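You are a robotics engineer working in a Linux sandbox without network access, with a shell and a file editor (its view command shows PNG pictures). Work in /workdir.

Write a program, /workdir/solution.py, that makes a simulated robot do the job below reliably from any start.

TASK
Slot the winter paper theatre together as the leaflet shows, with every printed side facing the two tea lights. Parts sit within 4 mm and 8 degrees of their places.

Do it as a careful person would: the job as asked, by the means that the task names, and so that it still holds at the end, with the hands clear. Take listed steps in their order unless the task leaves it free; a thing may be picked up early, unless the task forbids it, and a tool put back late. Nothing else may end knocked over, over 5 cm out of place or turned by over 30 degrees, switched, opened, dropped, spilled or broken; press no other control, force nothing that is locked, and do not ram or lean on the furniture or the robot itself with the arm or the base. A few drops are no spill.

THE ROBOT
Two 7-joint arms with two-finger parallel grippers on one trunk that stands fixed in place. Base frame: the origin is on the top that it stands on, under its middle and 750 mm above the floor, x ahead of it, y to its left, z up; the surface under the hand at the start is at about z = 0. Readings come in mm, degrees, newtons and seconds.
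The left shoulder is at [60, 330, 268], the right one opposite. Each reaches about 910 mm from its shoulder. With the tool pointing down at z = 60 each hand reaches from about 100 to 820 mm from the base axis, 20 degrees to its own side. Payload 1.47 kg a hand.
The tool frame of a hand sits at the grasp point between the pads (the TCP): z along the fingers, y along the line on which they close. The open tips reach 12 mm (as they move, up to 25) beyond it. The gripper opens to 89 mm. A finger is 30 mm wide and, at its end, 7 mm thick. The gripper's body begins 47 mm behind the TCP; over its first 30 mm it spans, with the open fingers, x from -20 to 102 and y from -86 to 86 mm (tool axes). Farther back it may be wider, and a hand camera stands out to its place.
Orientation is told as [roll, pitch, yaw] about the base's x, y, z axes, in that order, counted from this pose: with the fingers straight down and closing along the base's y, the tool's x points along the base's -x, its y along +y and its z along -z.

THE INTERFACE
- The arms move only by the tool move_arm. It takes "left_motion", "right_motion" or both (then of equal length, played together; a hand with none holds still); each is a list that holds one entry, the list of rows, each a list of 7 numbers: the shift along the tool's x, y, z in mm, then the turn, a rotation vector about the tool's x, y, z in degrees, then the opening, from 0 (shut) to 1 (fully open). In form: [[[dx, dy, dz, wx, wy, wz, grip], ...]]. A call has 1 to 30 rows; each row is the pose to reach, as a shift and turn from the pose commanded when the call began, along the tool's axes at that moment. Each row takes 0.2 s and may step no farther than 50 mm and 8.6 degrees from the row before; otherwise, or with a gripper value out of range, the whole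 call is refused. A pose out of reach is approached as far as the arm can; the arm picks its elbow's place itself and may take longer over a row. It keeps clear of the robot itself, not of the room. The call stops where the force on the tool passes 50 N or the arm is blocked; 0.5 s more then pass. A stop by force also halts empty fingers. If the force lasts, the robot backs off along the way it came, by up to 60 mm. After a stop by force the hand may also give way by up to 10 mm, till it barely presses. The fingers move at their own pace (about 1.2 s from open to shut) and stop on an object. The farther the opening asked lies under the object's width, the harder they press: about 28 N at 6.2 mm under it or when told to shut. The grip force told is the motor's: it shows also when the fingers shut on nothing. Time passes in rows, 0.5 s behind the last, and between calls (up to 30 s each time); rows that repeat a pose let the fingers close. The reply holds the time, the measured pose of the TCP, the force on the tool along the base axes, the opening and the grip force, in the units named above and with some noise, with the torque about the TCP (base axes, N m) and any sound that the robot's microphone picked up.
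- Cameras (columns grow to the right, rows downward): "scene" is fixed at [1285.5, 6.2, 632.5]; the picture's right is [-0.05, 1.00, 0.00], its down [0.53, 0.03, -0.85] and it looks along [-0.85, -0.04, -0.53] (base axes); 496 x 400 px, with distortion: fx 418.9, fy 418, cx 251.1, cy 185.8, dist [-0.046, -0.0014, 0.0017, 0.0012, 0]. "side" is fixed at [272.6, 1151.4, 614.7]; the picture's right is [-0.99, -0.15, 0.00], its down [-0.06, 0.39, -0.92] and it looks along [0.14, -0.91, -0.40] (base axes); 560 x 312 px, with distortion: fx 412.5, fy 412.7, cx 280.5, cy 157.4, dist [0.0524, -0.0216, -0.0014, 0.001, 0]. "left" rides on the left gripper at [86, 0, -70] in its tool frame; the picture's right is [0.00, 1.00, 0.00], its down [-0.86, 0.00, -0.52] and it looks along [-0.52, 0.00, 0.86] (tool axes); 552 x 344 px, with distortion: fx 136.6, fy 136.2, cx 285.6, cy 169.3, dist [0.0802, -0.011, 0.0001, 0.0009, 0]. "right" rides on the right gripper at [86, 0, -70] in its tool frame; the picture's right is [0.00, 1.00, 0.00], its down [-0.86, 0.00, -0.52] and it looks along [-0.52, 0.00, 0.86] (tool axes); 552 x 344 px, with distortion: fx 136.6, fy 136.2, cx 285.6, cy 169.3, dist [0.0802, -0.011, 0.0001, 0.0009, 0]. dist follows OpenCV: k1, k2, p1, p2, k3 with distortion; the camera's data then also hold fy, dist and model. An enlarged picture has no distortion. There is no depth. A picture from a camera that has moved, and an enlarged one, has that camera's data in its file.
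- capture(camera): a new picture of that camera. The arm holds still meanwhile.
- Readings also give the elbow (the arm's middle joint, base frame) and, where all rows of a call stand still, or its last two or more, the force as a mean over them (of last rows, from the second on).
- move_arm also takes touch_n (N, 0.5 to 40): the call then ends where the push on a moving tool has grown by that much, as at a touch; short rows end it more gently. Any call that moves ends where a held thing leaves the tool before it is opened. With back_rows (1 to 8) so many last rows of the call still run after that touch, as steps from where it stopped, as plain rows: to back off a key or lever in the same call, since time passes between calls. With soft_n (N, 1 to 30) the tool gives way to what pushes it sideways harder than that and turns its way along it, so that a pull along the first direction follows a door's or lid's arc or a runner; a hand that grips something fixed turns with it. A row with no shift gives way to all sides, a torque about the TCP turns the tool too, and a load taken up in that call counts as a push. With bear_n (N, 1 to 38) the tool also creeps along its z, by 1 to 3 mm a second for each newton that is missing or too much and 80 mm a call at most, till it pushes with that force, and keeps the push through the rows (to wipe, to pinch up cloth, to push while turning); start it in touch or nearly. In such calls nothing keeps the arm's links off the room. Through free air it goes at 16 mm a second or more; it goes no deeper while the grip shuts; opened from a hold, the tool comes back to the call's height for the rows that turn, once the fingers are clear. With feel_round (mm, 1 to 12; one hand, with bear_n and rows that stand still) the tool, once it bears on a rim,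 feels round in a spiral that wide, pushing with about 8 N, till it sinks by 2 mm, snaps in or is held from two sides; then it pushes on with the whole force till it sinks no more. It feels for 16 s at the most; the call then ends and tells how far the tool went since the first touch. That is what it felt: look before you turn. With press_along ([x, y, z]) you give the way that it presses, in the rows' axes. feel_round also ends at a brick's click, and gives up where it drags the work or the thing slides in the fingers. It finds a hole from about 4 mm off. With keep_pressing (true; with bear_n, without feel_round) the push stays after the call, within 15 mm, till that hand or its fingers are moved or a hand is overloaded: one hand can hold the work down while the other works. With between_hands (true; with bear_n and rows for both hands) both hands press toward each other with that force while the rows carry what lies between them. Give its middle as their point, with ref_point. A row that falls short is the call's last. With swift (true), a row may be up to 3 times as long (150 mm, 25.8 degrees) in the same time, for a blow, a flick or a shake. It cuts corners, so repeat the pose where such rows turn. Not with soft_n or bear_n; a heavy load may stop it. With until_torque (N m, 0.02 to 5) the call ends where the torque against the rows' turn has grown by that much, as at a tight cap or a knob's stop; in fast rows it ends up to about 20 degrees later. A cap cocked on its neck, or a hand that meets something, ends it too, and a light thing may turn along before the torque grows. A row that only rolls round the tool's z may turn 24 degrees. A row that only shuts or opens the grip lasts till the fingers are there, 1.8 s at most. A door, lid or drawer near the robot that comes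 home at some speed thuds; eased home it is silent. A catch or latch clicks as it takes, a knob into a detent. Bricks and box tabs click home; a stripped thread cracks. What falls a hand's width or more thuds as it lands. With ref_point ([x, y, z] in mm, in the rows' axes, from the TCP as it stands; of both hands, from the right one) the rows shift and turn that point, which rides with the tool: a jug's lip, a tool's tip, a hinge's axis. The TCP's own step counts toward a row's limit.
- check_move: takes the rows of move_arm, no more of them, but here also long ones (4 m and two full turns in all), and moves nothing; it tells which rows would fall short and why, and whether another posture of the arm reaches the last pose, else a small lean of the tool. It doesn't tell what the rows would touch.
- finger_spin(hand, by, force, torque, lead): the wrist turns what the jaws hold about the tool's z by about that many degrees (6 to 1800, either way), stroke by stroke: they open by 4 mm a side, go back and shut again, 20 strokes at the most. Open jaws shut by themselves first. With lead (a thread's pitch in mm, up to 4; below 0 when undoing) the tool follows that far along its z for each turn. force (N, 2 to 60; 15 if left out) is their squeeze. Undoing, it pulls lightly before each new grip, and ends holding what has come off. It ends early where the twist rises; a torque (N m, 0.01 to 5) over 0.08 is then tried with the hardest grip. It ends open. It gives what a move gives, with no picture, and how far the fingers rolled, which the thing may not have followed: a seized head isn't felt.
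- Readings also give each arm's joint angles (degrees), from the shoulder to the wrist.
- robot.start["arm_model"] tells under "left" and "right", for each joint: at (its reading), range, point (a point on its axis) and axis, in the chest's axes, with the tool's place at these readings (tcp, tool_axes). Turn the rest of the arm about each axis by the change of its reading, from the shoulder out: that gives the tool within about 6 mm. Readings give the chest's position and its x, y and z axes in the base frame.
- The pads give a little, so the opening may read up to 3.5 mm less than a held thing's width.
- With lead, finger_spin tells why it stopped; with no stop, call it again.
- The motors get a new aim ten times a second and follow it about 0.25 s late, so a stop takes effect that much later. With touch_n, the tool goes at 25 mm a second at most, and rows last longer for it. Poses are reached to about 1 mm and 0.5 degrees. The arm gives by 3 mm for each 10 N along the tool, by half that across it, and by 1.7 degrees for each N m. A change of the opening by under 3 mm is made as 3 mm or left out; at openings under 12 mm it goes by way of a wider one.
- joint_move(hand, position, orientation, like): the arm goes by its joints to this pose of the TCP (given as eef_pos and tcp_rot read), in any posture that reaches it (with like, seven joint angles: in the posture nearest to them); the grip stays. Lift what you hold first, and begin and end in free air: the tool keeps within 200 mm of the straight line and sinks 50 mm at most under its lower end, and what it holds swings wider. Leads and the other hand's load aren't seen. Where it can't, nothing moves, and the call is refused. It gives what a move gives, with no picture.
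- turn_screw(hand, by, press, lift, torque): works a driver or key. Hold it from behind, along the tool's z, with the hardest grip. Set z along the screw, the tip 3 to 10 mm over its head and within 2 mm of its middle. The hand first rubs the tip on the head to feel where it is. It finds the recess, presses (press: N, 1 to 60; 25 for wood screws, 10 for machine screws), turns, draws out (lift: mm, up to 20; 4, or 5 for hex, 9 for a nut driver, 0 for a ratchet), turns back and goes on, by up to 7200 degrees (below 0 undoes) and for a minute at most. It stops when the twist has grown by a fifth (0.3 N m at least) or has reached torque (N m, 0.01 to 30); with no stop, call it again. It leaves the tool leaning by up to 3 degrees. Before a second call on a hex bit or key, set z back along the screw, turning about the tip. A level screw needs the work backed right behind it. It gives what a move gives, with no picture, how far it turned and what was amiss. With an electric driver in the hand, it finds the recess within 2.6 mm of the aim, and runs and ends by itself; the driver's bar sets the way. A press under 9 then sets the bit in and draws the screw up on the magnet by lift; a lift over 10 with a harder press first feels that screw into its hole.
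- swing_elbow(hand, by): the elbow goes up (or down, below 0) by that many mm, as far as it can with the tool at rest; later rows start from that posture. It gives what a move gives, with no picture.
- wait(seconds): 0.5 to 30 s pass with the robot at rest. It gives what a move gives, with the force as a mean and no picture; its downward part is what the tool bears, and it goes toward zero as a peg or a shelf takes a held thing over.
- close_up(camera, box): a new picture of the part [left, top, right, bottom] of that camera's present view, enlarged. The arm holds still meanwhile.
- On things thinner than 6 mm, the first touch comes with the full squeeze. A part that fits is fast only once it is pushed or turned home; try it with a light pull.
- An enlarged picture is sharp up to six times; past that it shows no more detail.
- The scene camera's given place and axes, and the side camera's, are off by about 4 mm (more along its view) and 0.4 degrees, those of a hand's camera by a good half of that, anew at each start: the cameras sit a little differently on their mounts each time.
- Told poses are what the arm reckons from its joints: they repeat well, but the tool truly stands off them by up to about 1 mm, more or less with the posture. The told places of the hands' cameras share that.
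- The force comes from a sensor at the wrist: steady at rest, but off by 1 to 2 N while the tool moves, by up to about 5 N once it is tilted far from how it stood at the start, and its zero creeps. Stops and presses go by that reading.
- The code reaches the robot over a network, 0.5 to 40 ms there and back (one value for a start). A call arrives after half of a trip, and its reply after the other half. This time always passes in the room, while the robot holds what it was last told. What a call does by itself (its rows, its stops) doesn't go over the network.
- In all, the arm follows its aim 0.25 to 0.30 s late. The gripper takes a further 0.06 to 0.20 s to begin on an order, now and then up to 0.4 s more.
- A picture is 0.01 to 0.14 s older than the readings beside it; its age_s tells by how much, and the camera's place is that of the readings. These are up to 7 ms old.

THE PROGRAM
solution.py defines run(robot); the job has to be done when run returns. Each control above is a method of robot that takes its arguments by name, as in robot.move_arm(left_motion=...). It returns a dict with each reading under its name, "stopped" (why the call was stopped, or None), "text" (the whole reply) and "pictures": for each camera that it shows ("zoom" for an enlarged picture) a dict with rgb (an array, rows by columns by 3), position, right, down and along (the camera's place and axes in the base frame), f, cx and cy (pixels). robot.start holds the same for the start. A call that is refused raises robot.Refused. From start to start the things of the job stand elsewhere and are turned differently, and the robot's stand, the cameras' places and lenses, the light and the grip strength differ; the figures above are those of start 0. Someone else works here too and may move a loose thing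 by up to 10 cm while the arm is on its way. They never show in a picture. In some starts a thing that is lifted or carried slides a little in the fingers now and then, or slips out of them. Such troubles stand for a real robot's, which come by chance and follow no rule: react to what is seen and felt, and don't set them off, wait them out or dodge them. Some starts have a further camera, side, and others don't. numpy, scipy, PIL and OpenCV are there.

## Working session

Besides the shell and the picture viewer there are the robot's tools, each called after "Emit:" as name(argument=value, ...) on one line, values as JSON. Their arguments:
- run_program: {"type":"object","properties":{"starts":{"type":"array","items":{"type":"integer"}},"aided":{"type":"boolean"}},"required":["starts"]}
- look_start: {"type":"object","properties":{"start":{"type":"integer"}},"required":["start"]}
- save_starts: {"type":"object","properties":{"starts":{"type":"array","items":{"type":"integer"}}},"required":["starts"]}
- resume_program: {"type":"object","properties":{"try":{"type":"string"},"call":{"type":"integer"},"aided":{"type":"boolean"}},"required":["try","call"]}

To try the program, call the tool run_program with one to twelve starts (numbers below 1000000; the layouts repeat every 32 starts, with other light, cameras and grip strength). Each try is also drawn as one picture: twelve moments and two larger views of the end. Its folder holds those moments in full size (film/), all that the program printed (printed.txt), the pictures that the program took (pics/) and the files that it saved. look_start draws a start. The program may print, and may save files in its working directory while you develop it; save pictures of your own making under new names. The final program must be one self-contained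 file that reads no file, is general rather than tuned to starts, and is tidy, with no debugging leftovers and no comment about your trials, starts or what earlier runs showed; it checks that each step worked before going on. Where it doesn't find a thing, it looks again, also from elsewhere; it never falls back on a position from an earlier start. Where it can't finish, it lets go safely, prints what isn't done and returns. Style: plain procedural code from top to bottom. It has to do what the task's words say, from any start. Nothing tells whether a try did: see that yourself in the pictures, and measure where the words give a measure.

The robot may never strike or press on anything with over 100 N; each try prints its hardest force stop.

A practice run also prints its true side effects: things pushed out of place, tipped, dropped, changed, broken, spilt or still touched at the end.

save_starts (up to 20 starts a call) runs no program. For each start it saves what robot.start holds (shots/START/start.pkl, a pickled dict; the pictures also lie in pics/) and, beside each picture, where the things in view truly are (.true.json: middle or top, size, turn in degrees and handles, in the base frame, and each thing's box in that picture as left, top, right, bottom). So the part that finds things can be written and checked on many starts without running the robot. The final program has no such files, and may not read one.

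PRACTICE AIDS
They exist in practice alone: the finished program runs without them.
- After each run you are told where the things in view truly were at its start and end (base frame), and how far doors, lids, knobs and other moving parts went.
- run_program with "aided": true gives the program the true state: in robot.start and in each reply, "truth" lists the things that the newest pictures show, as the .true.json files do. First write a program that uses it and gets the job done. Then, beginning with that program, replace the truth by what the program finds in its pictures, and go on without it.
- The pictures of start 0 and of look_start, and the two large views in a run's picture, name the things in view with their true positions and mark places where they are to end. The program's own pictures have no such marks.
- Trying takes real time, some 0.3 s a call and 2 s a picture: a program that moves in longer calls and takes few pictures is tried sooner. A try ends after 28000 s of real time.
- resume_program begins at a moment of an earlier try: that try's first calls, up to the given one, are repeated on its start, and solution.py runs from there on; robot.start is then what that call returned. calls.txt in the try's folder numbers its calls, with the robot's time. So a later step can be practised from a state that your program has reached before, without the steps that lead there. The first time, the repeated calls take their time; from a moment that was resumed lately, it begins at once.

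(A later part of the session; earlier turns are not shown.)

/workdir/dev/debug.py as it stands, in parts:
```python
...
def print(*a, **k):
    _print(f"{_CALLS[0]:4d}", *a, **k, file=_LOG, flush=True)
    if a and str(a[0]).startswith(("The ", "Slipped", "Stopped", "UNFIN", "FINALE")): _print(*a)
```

```bash
cd /workdir && cat src/40_arm.py src/50_move.py
```

```text
# ---------------------------------------------------------------- the arm and what it may touch

DOWN = np.diag([-1.0, 1.0, -1.0, 1.0])
# The shifts and turns that shut jaws leave open: they centre a part between them and turn it flat to their pads.
ALONG_PADS = np.diag([1, 0, 1, 0, 1, 0])


def forward(arm, joints):
    """For rows of joint angles: the tool's poses, and a point on each joint's axis and its direction."""
    turn, shift = np.tile(np.eye(3), (len(joints), 1, 1)), np.tile(arm["chest"], (len(joints), 1))
    points, axes = [], []
    for i, change in enumerate((joints - arm["at"]).T):
        points.append(turn @ arm["point"][i] + shift)
        axes.append(turn @ arm["axis"][i])
        step = Rotation.from_rotvec(axes[i] * change[:, None], degrees=True).as_matrix()
        turn, shift = step @ turn, (step @ (shift - points[i])[..., None])[..., 0] + points[i]
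    tools = np.tile(np.eye(4), (len(joints), 1, 1))
    tools[:, :3, :3], tools[:, :3, 3] = turn @ arm["tool_axes"].T, turn @ arm["tcp"] + shift
    return tools, np.stack(points, 1), np.stack(axes, 1)


def solve_joints(arm, tools):
    """Elbow-up joint angles for the tool poses, and the room that each leaves to the arm's limits in degrees."""
    tools = np.asarray(tools)
    side = -np.sign(arm["point"][0, 1])
    bearing = np.degrees(np.arctan2(*(tools[:, :2, 3] - arm["point"][0, :2]).T[::-1]))
    yaws = np.array([yaw_of(tool) for tool in tools])
    joints = np.tile([0.0, 10, -arm["swivel"], 90, 0, 80, 0], (len(tools), 1))
    joints[:, 0], joints[:, 6] = side * bearing + arm["swivel"], -side * ((yaws - bearing) % 360 - 180)
    free = [0, 1, 3, 4, 5, 6]
    for _ in range(18):
        now, points, axes = forward(arm, joints)
        turn = Rotation.from_matrix(tools[:, :3, :3] @ now[:, :3, :3].transpose(0, 2, 1)).as_rotvec()
        miss = np.c_[tools[:, :3, 3] - now[:, :3, 3], 200 * turn]
        slopes = np.dstack([np.cross(axes, now[:, None, :3, 3] - points), 200 * axes])[:, free]
        step = np.linalg.solve(slopes @ slopes.transpose(0, 2, 1) + 200 * np.eye(6), slopes @ miss[..., None])
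        joints[:, free] += np.degrees(np.clip(step[..., 0], -0.3, 0.3))
    joints[:, 6] = (joints[:, 6] + 180) % 360 - 180
    room = np.minimum(joints - arm["range"][:, 0], arm["range"][:, 1] - joints).min(1)
    room = np.minimum(room, np.minimum(joints[:, 3] - 28, joints[:, 5] - 10))
    return joints, np.where(norm(miss, axis=1) < 1, room, -norm(miss, axis=1))


def box(frame, x, y, z):
    """A box that spans these ranges of the frame: its pose, with its half sizes in the last row."""
    result = frame @ pose(sum(x) / 2, sum(y) / 2, sum(z) / 2)
    result[3, :3] = [abs(end - start) / 2 for start, end in (x, y, z)]
    return result


def top_of(each):
    return each[2, 3] + np.abs(each[2, :3]) @ each[3, :3]


def distances_to(boxes, points):
    """How far each of the points lies outside each of the boxes."""
    boxes = np.asarray(boxes)
    inside = np.einsum("...bi,bij->...bj", points[..., None, :] - boxes[:, :3, 3], boxes[:, :3, :3])
    return norm(np.maximum(np.abs(inside) - boxes[:, 3, :3], 0), axis=-1)


def tip_reach(width):
    """How far the finger tips stand beyond the TCP at this opening."""
    return np.sqrt(55 ** 2 - (width / 2 - 8.6) ** 2) - 30


def hand_boxes(tool, width):
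    tip, half = tip_reach(width), width / 2
    boxes = [box(tool, (-20, 20), (-max(52, half + 42), max(52, half + 42)), (-50, tip - 58)),
             box(tool, (-38, 38), (-52, 52), (-150, -47)),
             box(tool, (-58, 0), (-25, 25), (-122, -78)),
             box(tool, (0, 102), (-24, 24), (-92, -53))]
    for side in (-1, 1):
        for thick, back, front in ((7, 12, 0), (12, 34, 12), (18, 60, 34)):
            boxes.append(box(tool, (-15.5, 15.5), (side * half, side * (half + thick)), (tip - back, tip - front)))
    return boxes


def box_gap(ones, others):
    """The least gap between two sets of boxes, along the axes that part them; negative where they overlap."""
    a, b = np.asarray(ones)[:, None], np.asarray(others)[None]
    a_axes, b_axes = np.broadcast_arrays(a[..., :3, :3].swapaxes(2, 3), b[..., :3, :3].swapaxes(2, 3))
    crossed = np.cross(a_axes[:, :, :, None], b_axes[:, :, None]).reshape(*a_axes.shape[:2], 9, 3)
    axes = np.concatenate([a_axes, b_axes, crossed / (norm(crossed, axis=3, keepdims=True) + 1e-9)], 2)
    gaps = (np.abs(axes @ (a - b)[..., :3, 3:])[..., 0] - (np.abs(axes @ a[..., :3, :3]) * a[..., 3:, :3]).sum(3)
            - (np.abs(axes @ b[..., :3, :3]) * b[..., 3:, :3]).sum(3))
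    return np.where(norm(axes, axis=3) > 0.9, gaps, -np.inf).max(2).min()


def arm_links(arm, joints):
    """For rows of joint angles, the arm's links as rods with round ends: start, end and radius."""
    tools, points, axes = forward(arm, joints)
    upward = (points[:, 2] - points[:, 1]) / norm(arm["point"][2] - arm["point"][1])
    housing = points[:, 1] - np.sign(arm["point"][0, 1]) * 88 * axes[:, 1]
    bend = points[:, 4] + axes[:, 4] * ((points[:, 3] - points[:, 4]) * axes[:, 4]).sum(1)[:, None]
    wrist = tools[:, :3, 3] - 247 * tools[:, :3, 2]
    return [(points[:, 1], points[:, 2], 58), (points[:, 2], points[:, 3], 70), (points[:, 3], bend, 60),
            (bend, points[:, 4], 58), (points[:, 4], wrist, 62), (wrist, wrist + 110 * tools[:, :3, 2], 52)] + [
        (start - 18 * upward, start + 140 * upward, 31)
        for start in (housing + ahead * np.cross(axes[:, 1], upward) for ahead in (-25, 25))]


def arm_gaps(arm, joints, boxes):
    """For rows of joint angles, the least gap between the arm's links and the boxes."""
    return np.min([distances_to(boxes, np.linspace(start, end, 16)).min((0, 2)) - radius
                   for start, end, radius in arm_links(arm, joints)], 0)


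# ---------------------------------------------------------------- what is known of the table, and moving over it

# Filled by run(): the robot and its last reading, the arms and cameras, the opening asked of each hand, the pose of
# each loose thing, and for each part what it stands on or which hand holds it, with its pose there. A part that lies
# about stands on itself, and one that has to be looked for is "nowhere".
state = {}


def call(control, **arguments):
    reply = getattr(state["robot"], control)(**arguments)
    if "left the tool" in str(reply.get("stopped")):
        reply = {**state["robot"].wait(seconds=0.5), "stopped": reply["stopped"]}
    if "left_eef_pos" in reply:
        state["reading"] = reply
    if any(support in HANDS and not holds(support) for support, _ in state["parts"].values()):
        raise Dropped
    return reply


def other(hand):
    return HANDS[hand == "left"]


def tool_pose(hand):
    roll, pitch, yaw = state["reading"][hand + "_tcp_rot"]
    return pose(*state["reading"][hand + "_eef_pos"], yaw, pitch, roll) @ DOWN


def grip_width(hand):
    return state["reading"][hand + "_grip_width"]


def holds(hand):
    return grip_width(hand) > state["openings"][hand] + 1.3


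def raised(frame, by):
    return pose(z=by) @ frame


def part_boxes(name, frame):
    if name in LIGHTS:
        return [box(frame @ pose(yaw=yaw), (-17.2, 17.2), (-7.5, 7.5), (0, 17)) for yaw in (0, 45, 90, 135)] + [
            box(frame, (-4, 4), (-4, 4), (17, 35))]
    whole = (-CARDS[name]["width"] / 2, CARDS[name]["width"] / 2, CARDS[name]["height"])
    return [box(frame, (left, right), (-1.5, 1.5), (0, top)) for left, right, top in BLOCKS.get(name, [whole])]


def part_pose(name):
    support, local = state["parts"][name]
    return (tool_pose(support) if support in HANDS else state["poses"][support]) @ local


def middle_of(name):
    return at(part_pose(name), [0, 0, PARTS[name]["height"] / 2])


def set_loose(name, frame):
    state["poses"][name], state["parts"][name] = frame, (name, np.eye(4))


def note_lost(name):
    state["parts"][name] = ("nowhere", part_pose(name))


def fixed_boxes():
    """The leaflet and the pole between the arms."""
    return [box(state["poses"]["leaflet"] @ LEAFLET_LEAN, (-212, 212), (-2, 3), (0, 300)),
            box(np.eye(4), (-45, 45), (-45, 45), (0, 700))]


def standing_boxes(without=None):
    """The parts that stand on the table, in a rack or on the stage."""
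    return [each for name, (support, _) in state["parts"].items() if name != without and support not in HANDS
            for each in part_boxes(name, part_pose(name))]


def grounds():
    """The table, the stage, and the racks' plates, trays and trays' rims: each as its colour and its box."""
    poses = state["poses"]
    found = [("table", box(np.eye(4), (-999, 1999), (-1999, 1999), (-99, 0))),
             ("stage", box(poses["stage"], (-95, 95), (-100, 100), (0, 18)))]
    for rack, (x, y, half_x, half_y) in TRAYS.items():
        tray = poses[rack] @ pose(x, y)
        found.append(("tray", box(tray, (-half_x, half_x), (-half_y, half_y), (0, 5))))
        for side in (-1, 1):
            found.append(("tray", box(tray, (side * half_x, side * (half_x - 4)), (-half_y, half_y), (0, 11))))
            found.append(("tray", box(tray, (-half_x, half_x), (side * half_y, side * (half_y - 4)), (0, 11))))
        found += [("wood", box(poses[rack] @ pose(x, y), (-half_x, half_x), (-half_y, half_y), (0, 13)))
                  for x, y, half_x, half_y in PLATES[rack]]
    return found


def low_boxes():
    return [each for _, each in grounds()]


def ground_under(point):
    """The height of the table, tray, plate or stage under the point."""
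    boxes = low_boxes()
    return max(top_of(each) for each in boxes if not distances_to([each], np.r_[point[:2], top_of(each) - 1])[0])


def held_boxes(hand, tool):
    return [each for name, (support, local) in state["parts"].items() if support == hand
            for each in part_boxes(name, tool @ local)]


def comfort(hand, tools, width, rise=0, own=(), name=None):
    """For each tool pose, the least clearance on the way straight down to it from `rise` higher; below 0 where it
    is out of reach or touches something. Only the fingers may be close to the boxes `own` of the part in hand."""
    arm, heights = state["arms"][hand], np.linspace(0, rise, 3 if rise else 1)
    joints, room = solve_joints(arm, [raised(tool, height) for tool in tools for height in heights])
    scores = np.minimum(2 * room, arm_gaps(arm, joints, fixed_boxes())).reshape(len(tools), -1).min(1)
    fixed, loose, widths = fixed_boxes(), standing_boxes(name) + low_boxes(), np.broadcast_to(width, len(tools))
    for i in np.flatnonzero(scores > -5):
        scores[i] = min(scores[i], 2 * arm_gaps(arm, joints[i * len(heights)][None], loose)[0])
        for height in heights:
            boxes = hand_boxes(raised(tools[i], height), widths[i])
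            finger_gap = box_gap(boxes[4:], loose)
            scores[i] = min(scores[i], box_gap(boxes, fixed) - 5, 4 * box_gap(boxes[:4], loose + list(own)),
                            99 if finger_gap > 0.8 else finger_gap - 10)
    return scores


def route_clearance(hand, route):
    """The least clearance of arm, hand and load while the joints go straight from posture to posture."""
    arm = state["arms"][hand]
    joints = np.concatenate([np.linspace(start, end, 2 + int(np.abs(end - start).max() / 5))
                             for start, end in zip(route[:-1], route[1:])])
    resting = tool_pose(other(hand))
    boxes = (fixed_boxes() + standing_boxes() + low_boxes() + hand_boxes(resting, grip_width(other(hand)))
             + held_boxes(other(hand), resting))
    return min(arm_gaps(arm, joints, boxes).min(),
               *(box_gap(hand_boxes(tool, grip_width(hand)) + held_boxes(hand, tool), boxes)
                 for tool in forward(arm, joints)[0]))


def joint_move(hand, joints, tool):
    call("joint_move", hand=hand, position=tool[:3, 3].tolist(), like=joints.tolist(),
         orientation=Rotation.from_matrix((tool @ DOWN)[:3, :3]).as_euler("xyz", degrees=True).tolist())


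def routes_to(hand, target):
    """Yields the routes of postures to the target that keep clear: the direct ones first, then the higher ones, and
    last those that pass closer to things than is wished."""
    arm, start = state["arms"][hand], np.array(state["reading"][hand + "_joint angles"], float)
    (goal, *above), (_, *rooms) = solve_joints(arm, [raised(target, height) for height in (0, 60, 120)])
    wanted = min(20, route_clearance(hand, [start, start]) - 3, route_clearance(hand, [goal, goal]) - 3)
    routes, close = [[start, goal]] if abs(goal[0] - start[0]) < 50 else [], []
    for over in np.outer((0, 8, 16, 28, 42), (0, -1, 0, 0, 0, 1, 0)):
        routes += [[start, (start + goal) / 2 + over, goal],
                   [start, start + over, (start + goal) / 2 + over, goal + over, goal]]
        routes += [[start, start + over, (start + high) / 2 + over, high, goal]
                   for high, room in zip(above, rooms) if room > 2 and abs(high[6] - goal[6]) < 90]
    for route in routes:
        clearance = route_clearance(hand, route)
        if clearance >= wanted:
            yield route
        elif clearance > 4:
            close.append((clearance, route))
    yield from (route for _, route in sorted(close, key=lambda option: -option[0]))


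def travel(hand, target):
    """Takes the hand through free air to the target; tells if it got there."""
    for _ in range(3):
        for route in routes_to(hand, target):
            try:
                for joints in route[1:-1]:
                    joint_move(hand, joints, forward(state["arms"][hand], joints[None])[0][0])
                joint_move(hand, route[-1], target)
            except state["robot"].Refused as refusal:
                print("   refused", refusal)  # debug
                if np.abs(state["reading"][hand + "_joint angles"] - route[0]).max() < 2:
                    continue
            break
        call("wait", seconds=0.8)
        if norm(untwist(inv(tool_pose(hand)) @ target)) < 6:
            return True
    return False


def grip_of(hand):
    """The opening asked of the hand, from 0 to 1."""
    return float(np.clip((state["openings"][hand] + 1.6) / 92.8, 0, 1)) if state["openings"][hand] else 0.0


def glide(hand, target, step=25, **options):
    """Moves the tool straight to the target, `step` mm a row; tells why it stopped short, if it did."""
    while True:
        way = untwist(inv(tool_pose(hand)) @ target)
        count = int(np.ceil(max(norm(way[:3]) / step, norm(way[3:]) / 5, 1)))
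        rows = [[*(way * min(i / count, 1)).tolist(), grip_of(hand)] for i in range(1, min(count + 1, 29) + 1)]
        stopped = call("move_arm", **{hand + "_motion": [rows]}, **options)["stopped"]
        if stopped or count <= 29:
            return stopped


def set_grip(hand, width, back=0):
    """Opens or shuts the fingers to that width, while the tool draws back by so much."""
    state["openings"][hand] = width
    call("move_arm", **{hand + "_motion": [[[0, 0, -float(back), 0, 0, 0, grip_of(hand)]] * 3]})


def lift(hand, by):
    """Raises the tool, slowly at first."""
    top = raised(tool_pose(hand), by)
    glide(hand, raised(tool_pose(hand), min(by, 16)), 4)
    glide(hand, top)


def park(hand):
    side = np.sign(state["arms"][hand]["point"][0, 1])
    target = pose(330, 540 * side, 390, 180) @ DOWN
    return norm(tool_pose(hand)[:3, 3] - target[:3, 3]) < 20 or travel(hand, target)


def bring(hand, target):
    """Gets the other hand out of the way, then this one to the target."""
    return park(other(hand)) and travel(hand, target)
```

```bash
cd /workdir && cat > dev/ln.py <<'E'
import sys,glob,pickle,numpy as np
for run in sys.argv[1:]:
    last=None
    print(run)
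    for f in sorted(glob.glob(f'/workdir/runs/{run}/v*.pkl')):
        d=pickle.load(open(f,'rb')); T=d['truth'] or []
        s=[t for t in T if 'stage' in t['name']]
        if not s: continue
        P=d['state']['poses']['stage']; Ri=P[:2,:2].T
        out={}
        for t in T:
            p=Ri@(np.array(t['centre'][:2])-s[0]['centre'][:2])
            if abs(p[0])<100 and abs(p[1])<100 and 100<t['centre'][2]<120 and 'comb' in t['name']: out['comb%+d'%np.sign(p[0])]=(round(p[0]-64*np.sign(p[0]),1),round(p[1]-25,1),round(t['centre'][2]-117,1))
            if abs(p[0])<100 and abs(p[1])<100 and 'sky' in t['name']: out['sky']=(round(p[1]-85,1),t['tilt'])
        if out and out!=last: print('  ',f.split('/')[-1][:36],{k:tuple(float(x) for x in v) for k,v in out.items()})
        last=out or last
E
python dev/ln.py 036_start7 | tail -42; awk '/== star crest/,/== sleigh/' runs/036_start7/log.txt | tail -22 | cut -c1-200
```

```text
036_start7
   v0200_m_stage.pkl {'sky': (0.7, 0.0)}
   v0202_m_stage.pkl {'sky': (-0.5, 0.0)}
   v0210_m_stage.pkl {'sky': (2.9, 3.0)}
   v0262_m_stage.pkl {'sky': (2.6, 3.0)}
   v0303_m_stage.pkl {'sky': (2.9, 3.0)}
   v0342_m_stage.pkl {'sky': (2.0, 3.0)}
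   v0370_first_comb_scene_stuck.pkl {'sky': (-0.2, 0.0)}
   v0383_m_stage.pkl {'sky': (0.1, 0.0)}
   v0401_first_comb_scene_stuck.pkl {'sky': (-1.2, 1.0)}
   v0414_m_stage.pkl {'sky': (0.1, 0.0)}
   v0428_m_stage.pkl {'sky': (-0.2, 0.0), 'comb-1': (-0.4, -0.1, 0.0)}
   v0449_m_stage.pkl {'sky': (-0.2, 0.0), 'comb-1': (-0.4, -0.0, 0.0)}
   v0451_second_comb_scene_near.pkl {'sky': (-0.2, 0.0), 'comb-1': (-0.4, -0.2, 0.0)}
   v0457_m_stage.pkl {'sky': (0.1, 0.0), 'comb+1': (0.3, 0.5, 0.0), 'comb-1': (0.5, 0.1, 0.0)}
   v0465_m_figure_rack.pkl {'sky': (0.1, 0.0), 'comb+1': (0.4, 0.3, 0.0), 'comb-1': (0.6, 0.2, 0.0)}
   v0478_m_stage.pkl {'sky': (0.1, 0.0), 'comb+1': (0.4, 0.2, 0.0), 'comb-1': (0.7, 0.4, 0.0)}
   v0480_moon_crest_scene_near.pkl {'sky': (0.1, 0.0), 'comb+1': (0.4, 0.2, 0.0), 'comb-1': (0.6, 0.4, 0.0)}
   v0491_m_figure_rack.pkl {'sky': (0.1, 0.0), 'comb+1': (0.4, 0.2, 0.0), 'comb-1': (0.7, 0.4, 0.0)}
   v0642_m_stage.pkl {'sky': (0.1, 0.0), 'comb+1': (0.4, 0.2, 0.0), 'comb-1': (0.6, 0.4, 0.0)}
   v0644_star_crest_scene_near.pkl {'sky': (0.1, 0.0), 'comb+1': (0.4, 0.2, 0.0), 'comb-1': (0.7, 0.4, 0.0)}
   v0650_m_stage.pkl {'sky': (2.0, 2.0), 'comb+1': (0.5, 3.3, 0.0), 'comb-1': (-0.2, 3.3, 0.0)}
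   v0704_m_stage.pkl {'sky': (2.0, 2.0), 'comb+1': (0.4, 3.6, 0.0), 'comb-1': (-0.4, 3.0, 0.0)}
   v0734_m_stage.pkl {'sky': (2.0, 2.0), 'comb+1': (0.5, 3.4, 0.0), 'comb-1': (-0.2, 3.2, 0.0)}
   v0736_first_tea_light_scene_near.pkl {'sky': (2.0, 2.0), 'comb+1': (0.5, 3.3, 0.0), 'comb-1': (-0.2, 3.3, 0.0)}
   v0744_m_stage.pkl {'sky': (1.0, 2.0), 'comb+1': (0.5, 3.3, 0.0), 'comb-1': (-0.2, 3.3, 0.0)}
   v0766_m_stage.pkl {'sky': (1.0, 2.0), 'comb+1': (0.5, 3.4, 0.0), 'comb-1': (-0.2, 3.2, 0.0)}
   v0776_m_stage.pkl {'sky': (2.3, 2.0), 'comb+1': (0.5, 3.4, 0.0), 'comb-1': (0.7, 3.5, 0.0)}
 583    touched -1.7
 585    shoved [ -0.2 -24.1   0.2]
 600    found star crest [456. 263.  12. -54. -86.  90.] 0.67 4
 600    pick up star crest right 21 of 56 [-65. -23.   7.   0. 127. 127.] 14 24
 606    close [0.3 0.  0.1 0.  0.  0. ] 0.56
 609    reached [-0.1  0.  -0.1 -0.1 -0.1  0.2]
 610    shut 14.1
 612    deliver star crest right stage [  0. -35.] [[-99.]]
 613    meet 0 [520. 250. 200.   0.   0. -20.] 63
 617    hand over right to left [ 0.  0. 37.  0.  0.  0.] [28. 28. 28. 28. 27. 27.]
 619    held [-0.6  2.4 -0.5 -0.   1.1  1. ] [0.25 0.25]
 622    taken 3.1 [-0.6, -0.8, 0.9]
 625    meet 0 [520. 250. 200.   0.   0.   0.] 54
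 634    held [ 0.6 -0.   0.1  0.  -0.8  0. ] [0.71 0.71]
 634    deliver star crest left stage [  0. -35.] [[29.]]
 640    measure stage [-0.25 -0.01  0.36 -0.02] z 0.15 0.95 166 182
 642    measure stage [0.41 0.07 0.04 0.01] z 0.19 0.96 154 170
 644    [ near [-0.4 -0.3  0.9] yaw 0 tilt 0 ] w 2.7 call 644
 645    lowered [ 0.6  0.5  0.8  0.4  0.  -0.1] short -0.8 [0.5, 0.0, 1.0]
 647    [ placed [-0.9  3.5  0.3] yaw 0 tilt 0 ] w 14.7 call 647
 650    measure stage [-0.57 -0.3  -0.19  0.01] z 0.0 0.94 168 184
 651 == sleigh call 651 t 1303.8
```

```bash
cd /workdir && cat src/25_look.py src/30_find.py src/32_fit.py src/55_see.py
```

```text
LEAFLET_LEAN = pose(z=4, roll=-30)

# The wooden plates of the racks, in which the cards stand: middle (x, y) and half sizes.
PLATES = {"figure rack": [(0, 0, 85, 95)], "panel rack": [(0, 0, 83, 100), (136, 0, 30, 80)]}
# The trays that carry them: middle (x, y) and half sizes.
TRAYS = {"figure rack": (20, -44, 135, 155), "panel rack": (42, 18, 135, 155)}

# Colours as log(red / green), log(blue / green) and log(green), each less that of the table top: mean and spread.
COLOURS = {
    "white": ((0.0, 0.01, 0.1), (0.035, 0.045, 0.22)),
    "blue": ((-0.1, 0.13, -0.05), (0.045, 0.06, 0.25)),
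    "lilac": ((0.01, 0.12, 0.0), (0.035, 0.045, 0.2)),
    "wood": ((0.13, -0.26, -0.12), (0.06, 0.11, 0.25)),
    "flame": ((0.05, -0.27, 0.0), (0.04, 0.1, 0.2)),
    "navy": ((-0.2, 0.55, -1.3), (0.2, 0.25, 0.6)),
}

# Where each thing shows a colour, in its own frame: (colour, weight, points). A weight below 0 forbids the colour.
MARKS = {
    "stage": [
        ("blue", 0.6, grid(span(84, 28), span(90, 30), [18])),
        ("blue", -0.6, np.r_[grid([-116, 116], span(90, 30), [0]), grid(span(90, 30), [-121, 121], [0])])],
    "figure rack": [
        ("wood", 0.5, grid(span(76, 38), [-87, -50, 5, 55, 88], [13])),
        ("lilac", 0.3, np.r_[grid([-100, 100, 130], span(90, 45), [5]), grid(span(90, 45), [-110, -175], [5])]),
        ("white", 0.2, np.r_[grid([-135, 165], span(90, 45) - 40, [0]), grid(span(90, 45), [-212, 128], [0])])],
    "panel rack": [
        ("wood", 0.4, np.r_[grid([-79, 79], [-94, -60, -20, 20, 60, 94], [13]), grid([136], span(70, 20), [13])]),
        ("lilac", 0.4, np.r_[grid(span(110, 37) + 45, [-118, 122, 155], [5]), grid([95], span(90, 45), [5])]),
        ("white", 0.2, np.r_[grid([-108, 198], span(120, 40) + 20, [0]), grid(span(90, 45) + 45, [-150, 190], [0])])],
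    "leaflet": [
        ("white", 0.7, at(LEAFLET_LEAN, np.r_[grid(span(200, 100), [0], [28, 50, 115, 140, 200, 235]),
                                              grid([-150, -50, 50, 150], [0], [5, 172]),
                                              grid([100, 150, 195], [0], [290])])),
        ("white", -0.7, at(LEAFLET_LEAN, grid([-162, -138, -62, -38, 38, 62, 138, 162], [0],
                                              [35, 55, 120, 140, 207, 225])))],
    "tea light": [("flame", 0.5, ring(1.5, 25, 4)), ("white", 1.0, ring(12, 19, 12))],
}
NIGHT_SKY_MARK = ("navy", 0.25, grid(span(60, 20), [80], [92, 108]))

# The tones in which each thing shows, lit or in shade: mean, and the spreads of the colour and of the brightness.
WHITE, DARK = (0, 0.04, 0.05, 0.025, 0.22), (0.02, 0.11, -1.4, 0.05, 0.45)
PAINTS = {
    "table": [(0, 0, 0, 0.015, 0.07), (0.005, -0.01, -0.25, 0.02, 0.25)],
    "stage": [(-0.09, 0.15, -0.17, 0.02, 0.2), DARK],
    "tray": [(0.02, 0.145, -0.17, 0.02, 0.2)],
    "wood": [(0.14, -0.24, -0.2, 0.045, 0.22), (0.2, -0.3, -1.0, 0.1, 0.5)],
    "paper": [(0, 0, 0.1, 0.02, 0.15), WHITE, (0, 0, -0.7, 0.3, 0.6)],
    "robot": [WHITE, (0, 0.04, -1.3, 0.08, 0.7)],
    "cottage": [(0.1, -0.56, -0.15, 0.08, 0.3), WHITE],
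    "deer": [(0.42, -0.35, -0.8, 0.07, 0.3)],
    "fox": [(0.5, -0.6, -0.5, 0.09, 0.3)],
    "snowman": [WHITE, DARK],
    "night sky": [(-0.16, 0.53, -1.3, 0.1, 0.35)],
    "hill": [(-0.19, 0.17, -0.15, 0.035, 0.3)],
    "forest": [(-0.43, -0.28, -0.6, 0.09, 0.4)],
    "icicles": [WHITE],
    "curtain": [(0.83, 0, -1.05, 0.12, 0.35)],
    "moon crest": [(0.01, 0.05, -0.2, 0.022, 0.28), (0.02, -0.12, 0.05, 0.04, 0.22)],
    "star crest": [(0.16, -0.66, -0.2, 0.08, 0.3)],
    "sleigh": [(-0.75, 0.04, -0.45, 0.17, 0.3)],
    **dict.fromkeys(COMBS, [DARK]),
    **dict.fromkeys(LIGHTS, [(0, 0, 0.1, 0.02, 0.18)]),
}

# Where the outline hardly tells the front from the back, the print does: its spots (x, z), whether they are brighter
# (1) or darker (-1) than the card, and a step (x, z) that leads from a spot to plain card on either side.
PRINTS = {
    "cottage": (grid([-6.5], [16, 22, 28]), -1, (7, 0)),
    "snowman": (grid([-2, 0, 2], [34.3]), -1, (0, 3.5)),
    "night sky": (polygon(4.4, 57.7, 57, 62.7, 43.3, 55.7, 14.9, 81.6, 33.5, 47.5, -3, 55, -25.8, 74.8), 1, (0, 4.5)),
    "forest": (grid([-54, 54], [31.5, 49.5, 67.5]), 1, (0, 4)),
    "curtain": (grid(span(60, 30), [15.3, 100.5]), 1, (0, 3)),
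    "star crest": (grid([-48, -36, -24, -12, 12, 24, 36, 48], [8.8]), -1, (0, 4)),
}


# ---------------------------------------------------------------- finding things roughly, by colour

def tones_of(view):
    """Each pixel's log(red / green), log(blue / green) and log(green)."""
    logs = np.log(cv2.GaussianBlur(view["rgb"], (0, 0), 0.7) + 3)
    return np.dstack([logs[..., 0] - logs[..., 1], logs[..., 2] - logs[..., 1], logs[..., 1]])


def commonest(tones):
    """The commonest of the brighter tones."""
    tones = tones[tones[:, 2] >= np.percentile(tones[:, 2], 90) - 0.4]
    tried = tones[::len(tones) // 400 + 1]
    return tried[(norm((tried[:, None] - tones[None]) / [0.025, 0.025, 0.15], axis=2) < 1).sum(1).argmax()]


def colour_maps(view):
    """For each named colour, how well each pixel matches it, with the table top taken as white."""
    tones, top = tones_of(view), grid(np.arange(50, 750, 15), np.arange(-650, 650, 15), [0])
    tones -= commonest(sample(view, tones, top[None])[0][in_view(view, top)])
    return {name: np.exp(-0.5 * (((tones - mean) / spread) ** 2).sum(2)).astype(np.float32)
            for name, (mean, spread) in COLOURS.items()}


def find_by_colour(view, marks, around, reach, taken=(), apart=260, step=16, yaws=range(0, 360, 10)):
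    """The pose near `around` at which a thing's coloured marks fit the view best, and how well (0 to 1)."""
    maps = colour_maps(view)

    def score(shifts):
        shares = [sample(view, maps[colour], placed(around, shifts, points)).mean(1) for colour, _, points in marks]
        return np.prod([(share if mark[1] > 0 else 1 - share) ** abs(mark[1]) for share, mark in zip(shares, marks)], 0)

    shifts = grid(span(reach, step), span(reach, step), yaws)
    for other in taken:
        shifts = shifts[norm(shifts[:, :2] - (inv(around) @ other)[:2, 3], axis=1) > apart]
    shifts, _ = best_shifts(score, shifts, 30)
    for size, count in ((step / 2, 10), (step / 4, 5), (step / 8, 1)):
        nearby = grid(span(2, 1), span(2, 1), span(1, 0.5) * (len(yaws) > 1)) * size
        shifts, scores = best_shifts(score, np.unique((shifts[:, None] + nearby).reshape(-1, 3), axis=0), count)
    return around @ pose(*shifts[0, :2], 0, shifts[0, 2]), scores[0]


# ---------------------------------------------------------------- measuring things exactly, by their edges

BRIGHTER, WARMER = np.ones(3) / 3, np.array([1.0, 0, -1])


def outline(corners, tint, spacing=3.0, face=(0, 0, 1)):
    """Samples along a line of corners, each with its point, its normal (to the right, seen from `face`), its
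    direction, and the tint: the weights of red, green and blue that step up by 1 or more along that normal."""
    samples = []
    for start, end in zip(np.array(corners[:-1], float), np.array(corners[1:], float)):
        along, count = (end - start) / norm(end - start), max(1, round(norm(end - start) / spacing))
        samples += [(start + (end - start) * (i + 0.5) / count, np.cross(along, face), along, tint)
                    for i in range(count)]
    return np.array(samples)


def rectangle(x, y, z, half_x, half_y, tint, spacing=3.0):
    corners = [(x + i * half_x, y + j * half_y, z) for i, j in ((-1, -1), (1, -1), (1, 1), (-1, 1), (-1, -1))]
    return outline(corners, tint, spacing)


def plate_edges(eye, x, y, top, bottom, half_x, half_y, tint):
    """A plate's silhouette from `eye`: the upper edge of the far sides and the lower edge of the near ones."""
    samples = rectangle(x, y, top, half_x, half_y, tint)
    samples[((eye - samples[:, 0]) * samples[:, 1]).sum(1) > 0, 0, 2] = bottom
    return samples


def hidden(eye, points, boxes):
    """Which of the points lie behind one of the boxes."""
    boxes = np.asarray(boxes)
    start = np.einsum("bi,bij->bj", eye - boxes[:, :3, 3], boxes[:, :3, :3])
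    way = np.einsum("ni,bij->nbj", points - eye, boxes[:, :3, :3]) + 1e-9
    ends = np.array([(side * (boxes[:, 3, :3] + 1.5) - start) / way for side in (-1, 1)])
    enter, leave = ends.min(0).max(2), ends.max(0).min(2)
    return ((enter < leave) & (enter > 0) & (enter < 1)).any(1)


def edge_score(view, frame, edges, shifts, width):
    """For each shift of the thing, the mean evidence for its edges, from -1 to 1."""
    inner, outer = (sample(view, view["rgb"], placed(frame, shifts, edges[:, 0] + side * width * edges[:, 1]))
                    for side in (-1, 1))
    return np.clip(((outer - inner) * edges[:, 3]).sum(2) / 2, -1, 1).mean(1)


def edge_offsets(view, frame, edges, reach):
    """How far along its normal each edge shows from its place, and whether it shows at all."""
    steps = span(reach + 0.75, 0.15)
    profile = sum(sample(view, view["rgb"], at(frame, (edges[:, 0] + i * edges[:, 2])[:, None]
                                                + steps[:, None] * edges[:, None, 1])) for i in (-0.8, 0, 0.8))
    profile = cv2.GaussianBlur((profile * edges[:, None, 3]).sum(2) / 3, (5, 1), 1.2)
    rise = profile[:, 8:] - profile[:, :-8]
    peak, rows = rise[:, 1:-1].argmax(1) + 1, np.arange(len(edges))
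    before, top, after = (rise[rows, peak + i] for i in (-1, 0, 1))
    offsets = steps[peak + 4] + 0.15 * np.clip((before - after) / (2 * (before - 2 * top + after) - 1e-9), -1, 1)
    return offsets, (top > 0.5) & (top >= np.maximum(before, after))


def offset_slopes(view, frame, edges, moved):
    """How the edges' offsets grow with a twist of the frame `moved`, were the edges to go with it."""
    points, normals, alongs = at(frame, edges[:, 0]), edges[:, 1] @ frame[:3, :3].T, edges[:, 2] @ frame[:3, :3].T
    planes = np.cross(alongs, points - view["pose"][:3, 3])
    planes /= (planes * normals).sum(1, keepdims=True)
    return np.c_[planes @ moved[:3, :3], np.radians(np.cross(points - moved[:3, 3], planes) @ moved[:3, :3])]


def solve_robustly(slopes, offsets, expected, spreads, scale):
    """The change that explains most of the offsets, held toward `expected` where they tell little."""
    change = np.zeros(slopes.shape[1])
    for wide in (4, 2, 1, 1, 1):
        weights = 1 / (1 + ((offsets - slopes @ change) / (wide * scale)) ** 2) ** 2
        change = np.linalg.solve(slopes.T * weights @ slopes + np.diag(1 / np.square(spreads)),
                                 slopes.T * weights @ offsets + expected / np.square(spreads))
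    return change


def search_edges(view, frame, edges, reach, turn, step=2.0):
    """The pose within `reach` and `turn` of the frame at which the edges show best, and their score."""
    shifts = grid(span(reach, step), span(reach, step), span(turn, 1.2))
    shifts, _ = best_shifts(lambda rows: edge_score(view, frame, edges[::2], rows, 0.85 * step), shifts, 5)
    nearby = grid(span(2, 1) * 0.375 * step, span(2, 1) * 0.375 * step, span(0.8, 0.4) * (turn > 0))
    shifts, scores = best_shifts(lambda rows: edge_score(view, frame, edges, rows, step / 2),
                                 (shifts[:, None] + nearby).reshape(-1, 3))
    return frame @ pose(*shifts[0, :2], 0, shifts[0, 2]), scores[0]


def fit_edges(view, frame, edges, spreads, height=None):
    """Refines a pose so that the edges fit, as far as the spreads allow; a thing that stands is held to `height`."""
    for reach in (1.8, 1.2, 0.9):
        offsets, seen = edge_offsets(view, frame, edges, reach)
        expected = [0, 0, 0 if height is None else height - frame[2, 3], 0, 0, 0]
        slopes = offset_slopes(view, frame, edges, frame)
        frame = frame @ twist(solve_robustly(slopes[seen], offsets[seen], expected, spreads, 0.4))
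    return frame


def borne_out(view, frame, edges):
    """The share of the edges that show at their places, across x or across y, whichever is less."""
    offsets, seen = edge_offsets(view, frame, edges, 0.9)
    weights = edges[:, 1, :2] ** 2
    return (weights[seen & (np.abs(offsets) < 0.7)].sum(0) / (weights.sum(0) + 3)).min()


# ---------------------------------------------------------------- looking

def whole_view(camera, tool=None):
    """What the camera takes in as it stands now, or with its hand at `tool`, without a new picture."""
    view = state["cameras"][camera]
    if camera in HANDS:
        return {**view, "pose": (tool_pose(camera) if tool is None else tool) @ view["pose"]}
    return view


def look(camera, points):
    """A picture of that camera, enlarged to what holds the points."""
    whole = whole_view(camera)
    size = np.array(whole["rgb"].shape[1::-1])
    pixels = np.clip(np.c_[project(whole, points)], 0, size)
    half = np.clip(np.ptp(pixels, axis=0) / 2 + 3, size[0] / 12, size / 2)
    middle = np.clip((pixels.min(0) + pixels.max(0)) / 2, half, size - half)
    corners = np.r_[middle - half, middle + half].astype(int).tolist()
    view = as_view(call("close_up", camera=camera, box=corners)["pictures"]["zoom"])
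    view["pose"] = view["pose"] @ state["corrections"].get(camera, np.eye(4))
    return view


def around(frame, reach):
    return at(frame, ring(reach, 15, 16))


def shown(view, points, tools, without=None):
    """Which of the points the view shows, past the parts and the hands at these tool poses."""
    blockers = fixed_boxes() + standing_boxes(without)
    for hand, tool in tools.items():
        boxes = hand_boxes(tool, grip_width(hand))
        blockers += boxes[:3] + boxes[4:] + held_boxes(hand, tool)
    return in_view(view, points) & ~hidden(view["pose"][:3, 3], points, blockers)


def visible(view, frame, edges, without=None):
    return edges[shown(view, at(frame, edges[:, 0]), {hand: tool_pose(hand) for hand in HANDS}, without)]


def outlooks(hands, points, height, turns=range(-150, 180, 30), aside=(0, 0)):
    """Hands and tool poses from which to look down on the points, the fullest and most comfortable views first."""
    middle, found = points.mean(0)[:2] + aside, []
    for hand in hands:
        bearing = np.degrees(np.arctan2(*(middle - state["arms"][hand]["point"][0, :2])[::-1]))
        options = [(pose(*middle, height + up, bearing) @ pose(-back, yaw=180 + turn) @ DOWN @ pose(-50), back + up)
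                   for back in (0, 60, 120, 200, 280) for up in (0, 70) for turn in turns]
        for (tool, cost), room in zip(options, comfort(hand, [tool for tool, _ in options], 30)):
            if room > 15:
                share = shown(whole_view(hand, tool), points, {hand: tool}).mean()
                found.append((cost + 4 * max(0, 40 - room) - 500 * share, hand, tool))
    return [(hand, tool) for _, hand, tool in sorted(found, key=lambda option: option[0])]


def views_from_above(points, height=360):
    """Yields views of the points from up to three places, by a hand that holds something or else by either."""
    hands = [support for support, _ in state["parts"].values() if support in HANDS] or HANDS
    for hand, tool in outlooks(hands, points, height)[:21:7]:
        if bring(hand, tool):
            yield look(hand, points)


def views_from_all_sides(spot, reach, turn=0):
    """Yields views of what lies within `reach` of the spot: from three sides by the hands, then by the scene camera."""
    points = around(pose(*spot[:2]), reach)
    for aside in at(pose(yaw=turn), ring(170, 0, 3))[:, :2]:
        yield from islice((look(hand, np.r_[points, points + [0, 0, 130]])
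                           for hand, tool in outlooks(HANDS, points, 330, aside=aside)[:9:3] if bring(hand, tool)), 1)
    for hand in HANDS:
        park(hand)
    yield look("scene", np.r_[points, points + [0, 0, 130]])


def views_from_afar():
    """Yields whole views of the table from the fixed cameras, then from the hands' cameras."""
    for camera in sorted(state["cameras"], key=lambda name: (name in HANDS, name)):
        yield as_view(call("capture", camera=camera)["pictures"][camera])


# ---------------------------------------------------------------- the stage, the racks and the leaflet

def rim_edges(view, thing):
    """The edges round the stage, or round a rack's plates, that the view should show."""
    frame = state["poses"][thing]
    eye = at(inv(frame), view["pose"][:3, 3])
    if thing == "stage":
        return visible(view, frame, plate_edges(eye, 0, 0, 18, 0, 95.2, 100.3, WARMER / 10))
    return visible(view, frame, np.concatenate([plate_edges(eye, x, y, 13, 5, half_x, half_y, -WARMER / 20)
                                                for x, y, half_x, half_y in PLATES[thing]]))


def thing_edges(view, thing):
    """A thing's rim, and on the stage the empty slots too."""
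    slots = [rectangle(*card["on_stage"][:2, 3], 17, card["foot"] / 2 + 0.15, 1.75, BRIGHTER / 25)
             for name, card in CARDS.items()
             if thing == "stage" and card["on_stage"][2, 3] < 18 and state["parts"][name][0] != "stage"]
    return np.concatenate([rim_edges(view, thing)] + [visible(view, state["poses"][thing], slot) for slot in slots])


def measure(view, thing, reach):
    """Refines the pose of the stage or a rack from a hand's view; tells if the view bore it out."""
    poses = state["poses"]
    before = poses[thing]
    for each_reach in (reach, 2):
        edges = thing_edges(view, thing)
        if len(edges) >= 30:
            poses[thing], _ = search_edges(view, poses[thing], edges, each_reach, each_reach / 3)
    edges, rim = thing_edges(view, thing), rim_edges(view, thing)
    if len(rim) >= 30:
        poses[thing] = fit_edges(view, poses[thing], edges, (9, 9, 0.6, 1e-3, 1e-3, 5), 0)
        support = min(borne_out(view, poses[thing], rim), borne_out(view, poses[thing], edges))
        print("   measure", thing, untwist(inv(before) @ poses[thing])[[0, 1, 2, 5]].round(2), "z", poses[thing][2, 3].round(2), round(support, 2), len(rim), len(edges))  # debug
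        draw(view, poses[thing], edges)  # debug
        if support >= 0.35:
            return True
    poses[thing] = before
    return False


def guess(view, thing, near=pose(400), reach=720, step=16):
    """A thing's pose as its colours suggest it, and how well they fit."""
    marks = MARKS[thing] + [NIGHT_SKY_MARK] * (thing == "panel rack" == state["parts"]["night sky"][0])
    taken = [state["poses"]["figure rack"]] if thing == "panel rack" else []
    return find_by_colour(view, marks, near, reach, taken, step=step)


def recognise(view, thing, reach):
    """Finds the stage or a rack anew within `reach` of where it was, by its colours and then by its edges."""
    poses = state["poses"]
    before = poses[thing]
    rough, score = guess(view, thing, before, reach, 12)
    print("   recognise", thing, untwist(inv(before) @ rough)[[0, 1, 5]].round(), round(score, 2))  # debug
    options = []
    for turn in range(0, 360, 90 if thing == "stage" else 360):
        poses[thing] = rough @ pose(yaw=turn)
        edges = thing_edges(view, thing)
        options += [search_edges(view, poses[thing], edges, 14, 5)] if len(edges) >= 30 else []
    if options:
        poses[thing] = max(options, key=lambda option: option[1])[0]
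        if measure(view, thing, 3):
            return True
    poses[thing] = before
    return False


def search(thing, reach):
    """Looks for the stage or a rack from above, first where it was, then where the other cameras suggest."""
    if any(recognise(view, thing, reach) for view in views_from_above(around(state["poses"][thing], 130 + reach))):
        return True
    for far_view in views_from_afar():
        state["poses"][thing], _ = guess(far_view, thing)
        if any(recognise(view, thing, 72) for view in views_from_above(around(state["poses"][thing], 200))):
            return True
    return False


def swivel_elbows():
    """Has an arm that stands close to the leaflet turn its shoulder's housing away from it."""
    top_edge = at(state["poses"]["leaflet"] @ LEAFLET_LEAN, grid(span(210, 30), [0], [297]))
    for arm in state["arms"].values():
        arm["swivel"] = 35 if norm(top_edge[:, :2] - arm["point"][0, :2], axis=1).min() < 190 else 0


def measure_leaflet():
    """Refines the leaflet's pose by its outline, since the arms pass close to it; tells if that showed."""
    poses = state["poses"]
    corners = at(LEAFLET_LEAN, [(-210, 0, 0), (210, 0, 0), (210, 0, 297), (-210, 0, 297), (-210, 0, 0)])
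    edges = outline(corners, -BRIGHTER / 6, 6, -LEAFLET_LEAN[:3, 1])
    for view in views_from_above(at(poses["leaflet"] @ LEAFLET_LEAN, grid(span(240, 120), [-30], [-20, 150, 310])), 400):
        frame, score = guess(view, "leaflet", poses["leaflet"], 56, 8)
        frame, edge_share = search_edges(view, frame, edges[in_view(view, at(frame, edges[:, 0]))], 21, 5, 3.5)
        keep("leaflet", view); draw(view, frame, edges)  # debug
        print("leaflet", frame[:2, 3].round(), round(yaw_of(frame)), round(score, 2), round(edge_share, 2))  # debug
        if score > 0.45 and edge_share > 0.4:
            poses["leaflet"] = frame
            return True
    return False


def calibrate(hand):
    """Finds how the camera truly sits on the hand, from views of the stage with the wrist turned."""
    spots = [spot @ pose(50) for _, spot in outlooks([hand], around(state["poses"]["stage"], 50), 220, [0])]
    rounds = ([spot @ pose(yaw=turn) for turn in span(150, 75)] + [spot @ pose(-40, 50, -20, 150)] for spot in spots)
    sightings = []
    for tool in next((tools for tools in rounds if comfort(hand, tools, 30).min() >= 15), []):
        if bring(hand, tool):
            view = look(hand, around(state["poses"]["stage"], 145))
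            if measure(view, "stage", 12):
                stage, edges = state["poses"]["stage"], thing_edges(view, "stage")
                offsets, seen = edge_offsets(view, stage, edges, 1.2)
                rays = at(inv(view["pose"]) @ stage, edges[:, 0] + offsets[:, None] * edges[:, 1])
                sightings.append((view["pose"], rays[seen], edges[seen]))
    if len(sightings) < 3:
        return
    stage, correction = state["poses"]["stage"], np.eye(4)
    for _ in range(4):
        slopes, offsets = [], []
        for camera, rays, edges in sightings:
            view = {"pose": camera @ correction}
            eye, seen_at = at(inv(stage), view["pose"][:3, 3]), at(inv(stage) @ view["pose"], rays)
            on_stage = eye + (seen_at - eye) * ((edges[:, 0, 2] - eye[2]) / (seen_at[:, 2] - eye[2]))[:, None]
            offsets.append(((on_stage - edges[:, 0]) * edges[:, 1]).sum(1))
            slopes.append(np.c_[offset_slopes(view, stage, edges, stage),
                                -offset_slopes(view, stage, edges, view["pose"])])
        expected = np.r_[0, 0, -stage[2, 3], 0, 0, 0, -untwist(correction)]
        change = solve_robustly(np.concatenate(slopes), np.concatenate(offsets), expected,
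                                [99, 99, 0.1, 1e-3, 1e-3, 99, 2, 2, 4, 0.3, 0.3, 0.3], 0.5)
        stage, correction = stage @ twist(change[:6]), correction @ twist(change[6:])
    print("calibrated", hand, untwist(correction).round(2), np.array([np.median(np.abs(o)) for o in offsets]))  # debug
    state["poses"]["stage"], state["corrections"][hand] = stage, correction


def calibrate_scene():
    """Finds where the scene camera truly is, from how it shows the stage and the racks."""
    for hand in HANDS:
        park(hand)
    views = {thing: look("scene", around(state["poses"][thing], 180)) for thing in ("stage", *PLATES)}
    for thing, view in views.items(): keep("c_" + thing, view)  # debug
    correction = np.eye(4)
    for reach in (40, 16, 6, 0):
        slopes, offsets = [np.zeros((0, 6))], [[]]
        for thing, view in views.items():
            view, known = {**view, "pose": view["pose"] @ correction}, state["poses"][thing]
            edges = rim_edges(view, thing)
            frame, score = search_edges(view, known, edges, reach, reach / 12) if len(edges) >= 30 else (known, 0)
            if score > 0.2:
                left_over, seen = edge_offsets(view, frame, edges, 3)
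                offsets.append((left_over + offset_slopes(view, known, edges, known) @ untwist(inv(known) @ frame))[seen])
                slopes.append(-offset_slopes(view, known, edges, view["pose"])[seen])
            print("   scene", thing, untwist(inv(known) @ frame)[[0, 1, 5]].round(1), round(score, 2), len(edges))  # debug
        correction = correction @ twist(solve_robustly(np.concatenate(slopes), np.concatenate(offsets), -untwist(correction),
                                                       [1, 1, 2.5, 0.1, 0.1, 0.1], 1 + reach / 3))
        print("scene", untwist(correction).round(2))  # debug
    state["corrections"]["scene"] = correction


# ---------------------------------------------------------------- the tea lights

def light_height(frame):
    """The height of what a tea light there stands on."""
    wells = np.array([state["poses"]["stage"] @ light["on_stage"] for light in LIGHTS.values()])
    return 12 if norm((wells - frame)[:, :2, 3], axis=1).min() < 4 else ground_under(frame[:3, 3])


def spot_light(view, name, middle, reach):
    """Looks for a tea light other than the one already known, and notes where it stands; tells if it shows."""
    others = [part_pose(each) for each in LIGHTS if each != name and state["parts"][each][0] != "nowhere"]
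    frame, score = find_by_colour(view, MARKS["tea light"], pose(*middle[:2, 3], 3), reach, others, 30, 3, [0])
    print("   light", name, frame[:3, 3].round(), round(score, 2))  # debug
    if score > 0.4:
        set_loose(name, pose(*frame[:2, 3], light_height(frame)))
    return score > 0.4


def search_light(name):
    """Looks for a tea light round where it was last, then round the trays and the stage."""
    for middle in [part_pose(name)] + [state["poses"][thing] for thing in ("figure rack", "stage", "panel rack")]:
        middle = pose(*middle[:2, 3])
        if any(spot_light(view, name, middle, 330) for view in views_from_above(around(middle, 260))):
            return True
    return False


def measure_light(view, name):
    """Refines the pose of a tea light that stands loose, by the rim of its top; tells if the view bore it out."""
    frame, rim = state["poses"][name], ring(18.3, 18, 48)
    edges = visible(view, frame, outline(np.r_[rim, rim[:1]], -np.array([0.4, 1, -0.4]) / 8), name)
    if len(edges) < 20:
        return False
    frame, _ = search_edges(view, frame, edges, 10, 0)
    frame = fit_edges(view, frame, edges, (9, 9, 0.3, 1e-3, 1e-3, 1e-3), light_height(frame))
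    print("   measure", name, (frame - state["poses"][name])[:3, 3].round(2), round(borne_out(view, frame, edges), 2), len(edges))  # debug
    draw(view, frame, edges); keep("l_" + name, view)  # debug
    if borne_out(view, frame, edges) < 0.4:
        return False
    state["poses"][name] = frame
    return True


def survey():
    """Finds the leaflet, the stage, the racks and the tea lights, and sets the hands' cameras right."""
    for hand in HANDS:
        glide(hand, raised(tool_pose(hand), 400 - tool_pose(hand)[2, 3]))
        set_grip(hand, 20)
    for view in views_from_afar():
        for thing in ("leaflet", "stage", "figure rack", "panel rack"):
            state["poses"][thing], score = guess(view, thing)
            print(thing, state["poses"][thing][:2, 3].round(), round(yaw_of(state["poses"][thing])), round(score, 2))  # debug
        swivel_elbows()
        if measure_leaflet():
            break
    else:
        raise Unfinished("the leaflet cannot be found")
    for thing in ("panel rack", "figure rack", "stage"):
        if not search(thing, 72):
            raise Unfinished(f"the {thing} cannot be found")
    for hand in HANDS:
        calibrate(hand)
    calibrate_scene()
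    for name in LIGHTS:
        state["parts"][name] = ("nowhere", state["poses"]["figure rack"] @ pose(15, -30))
        search_light(name)
```

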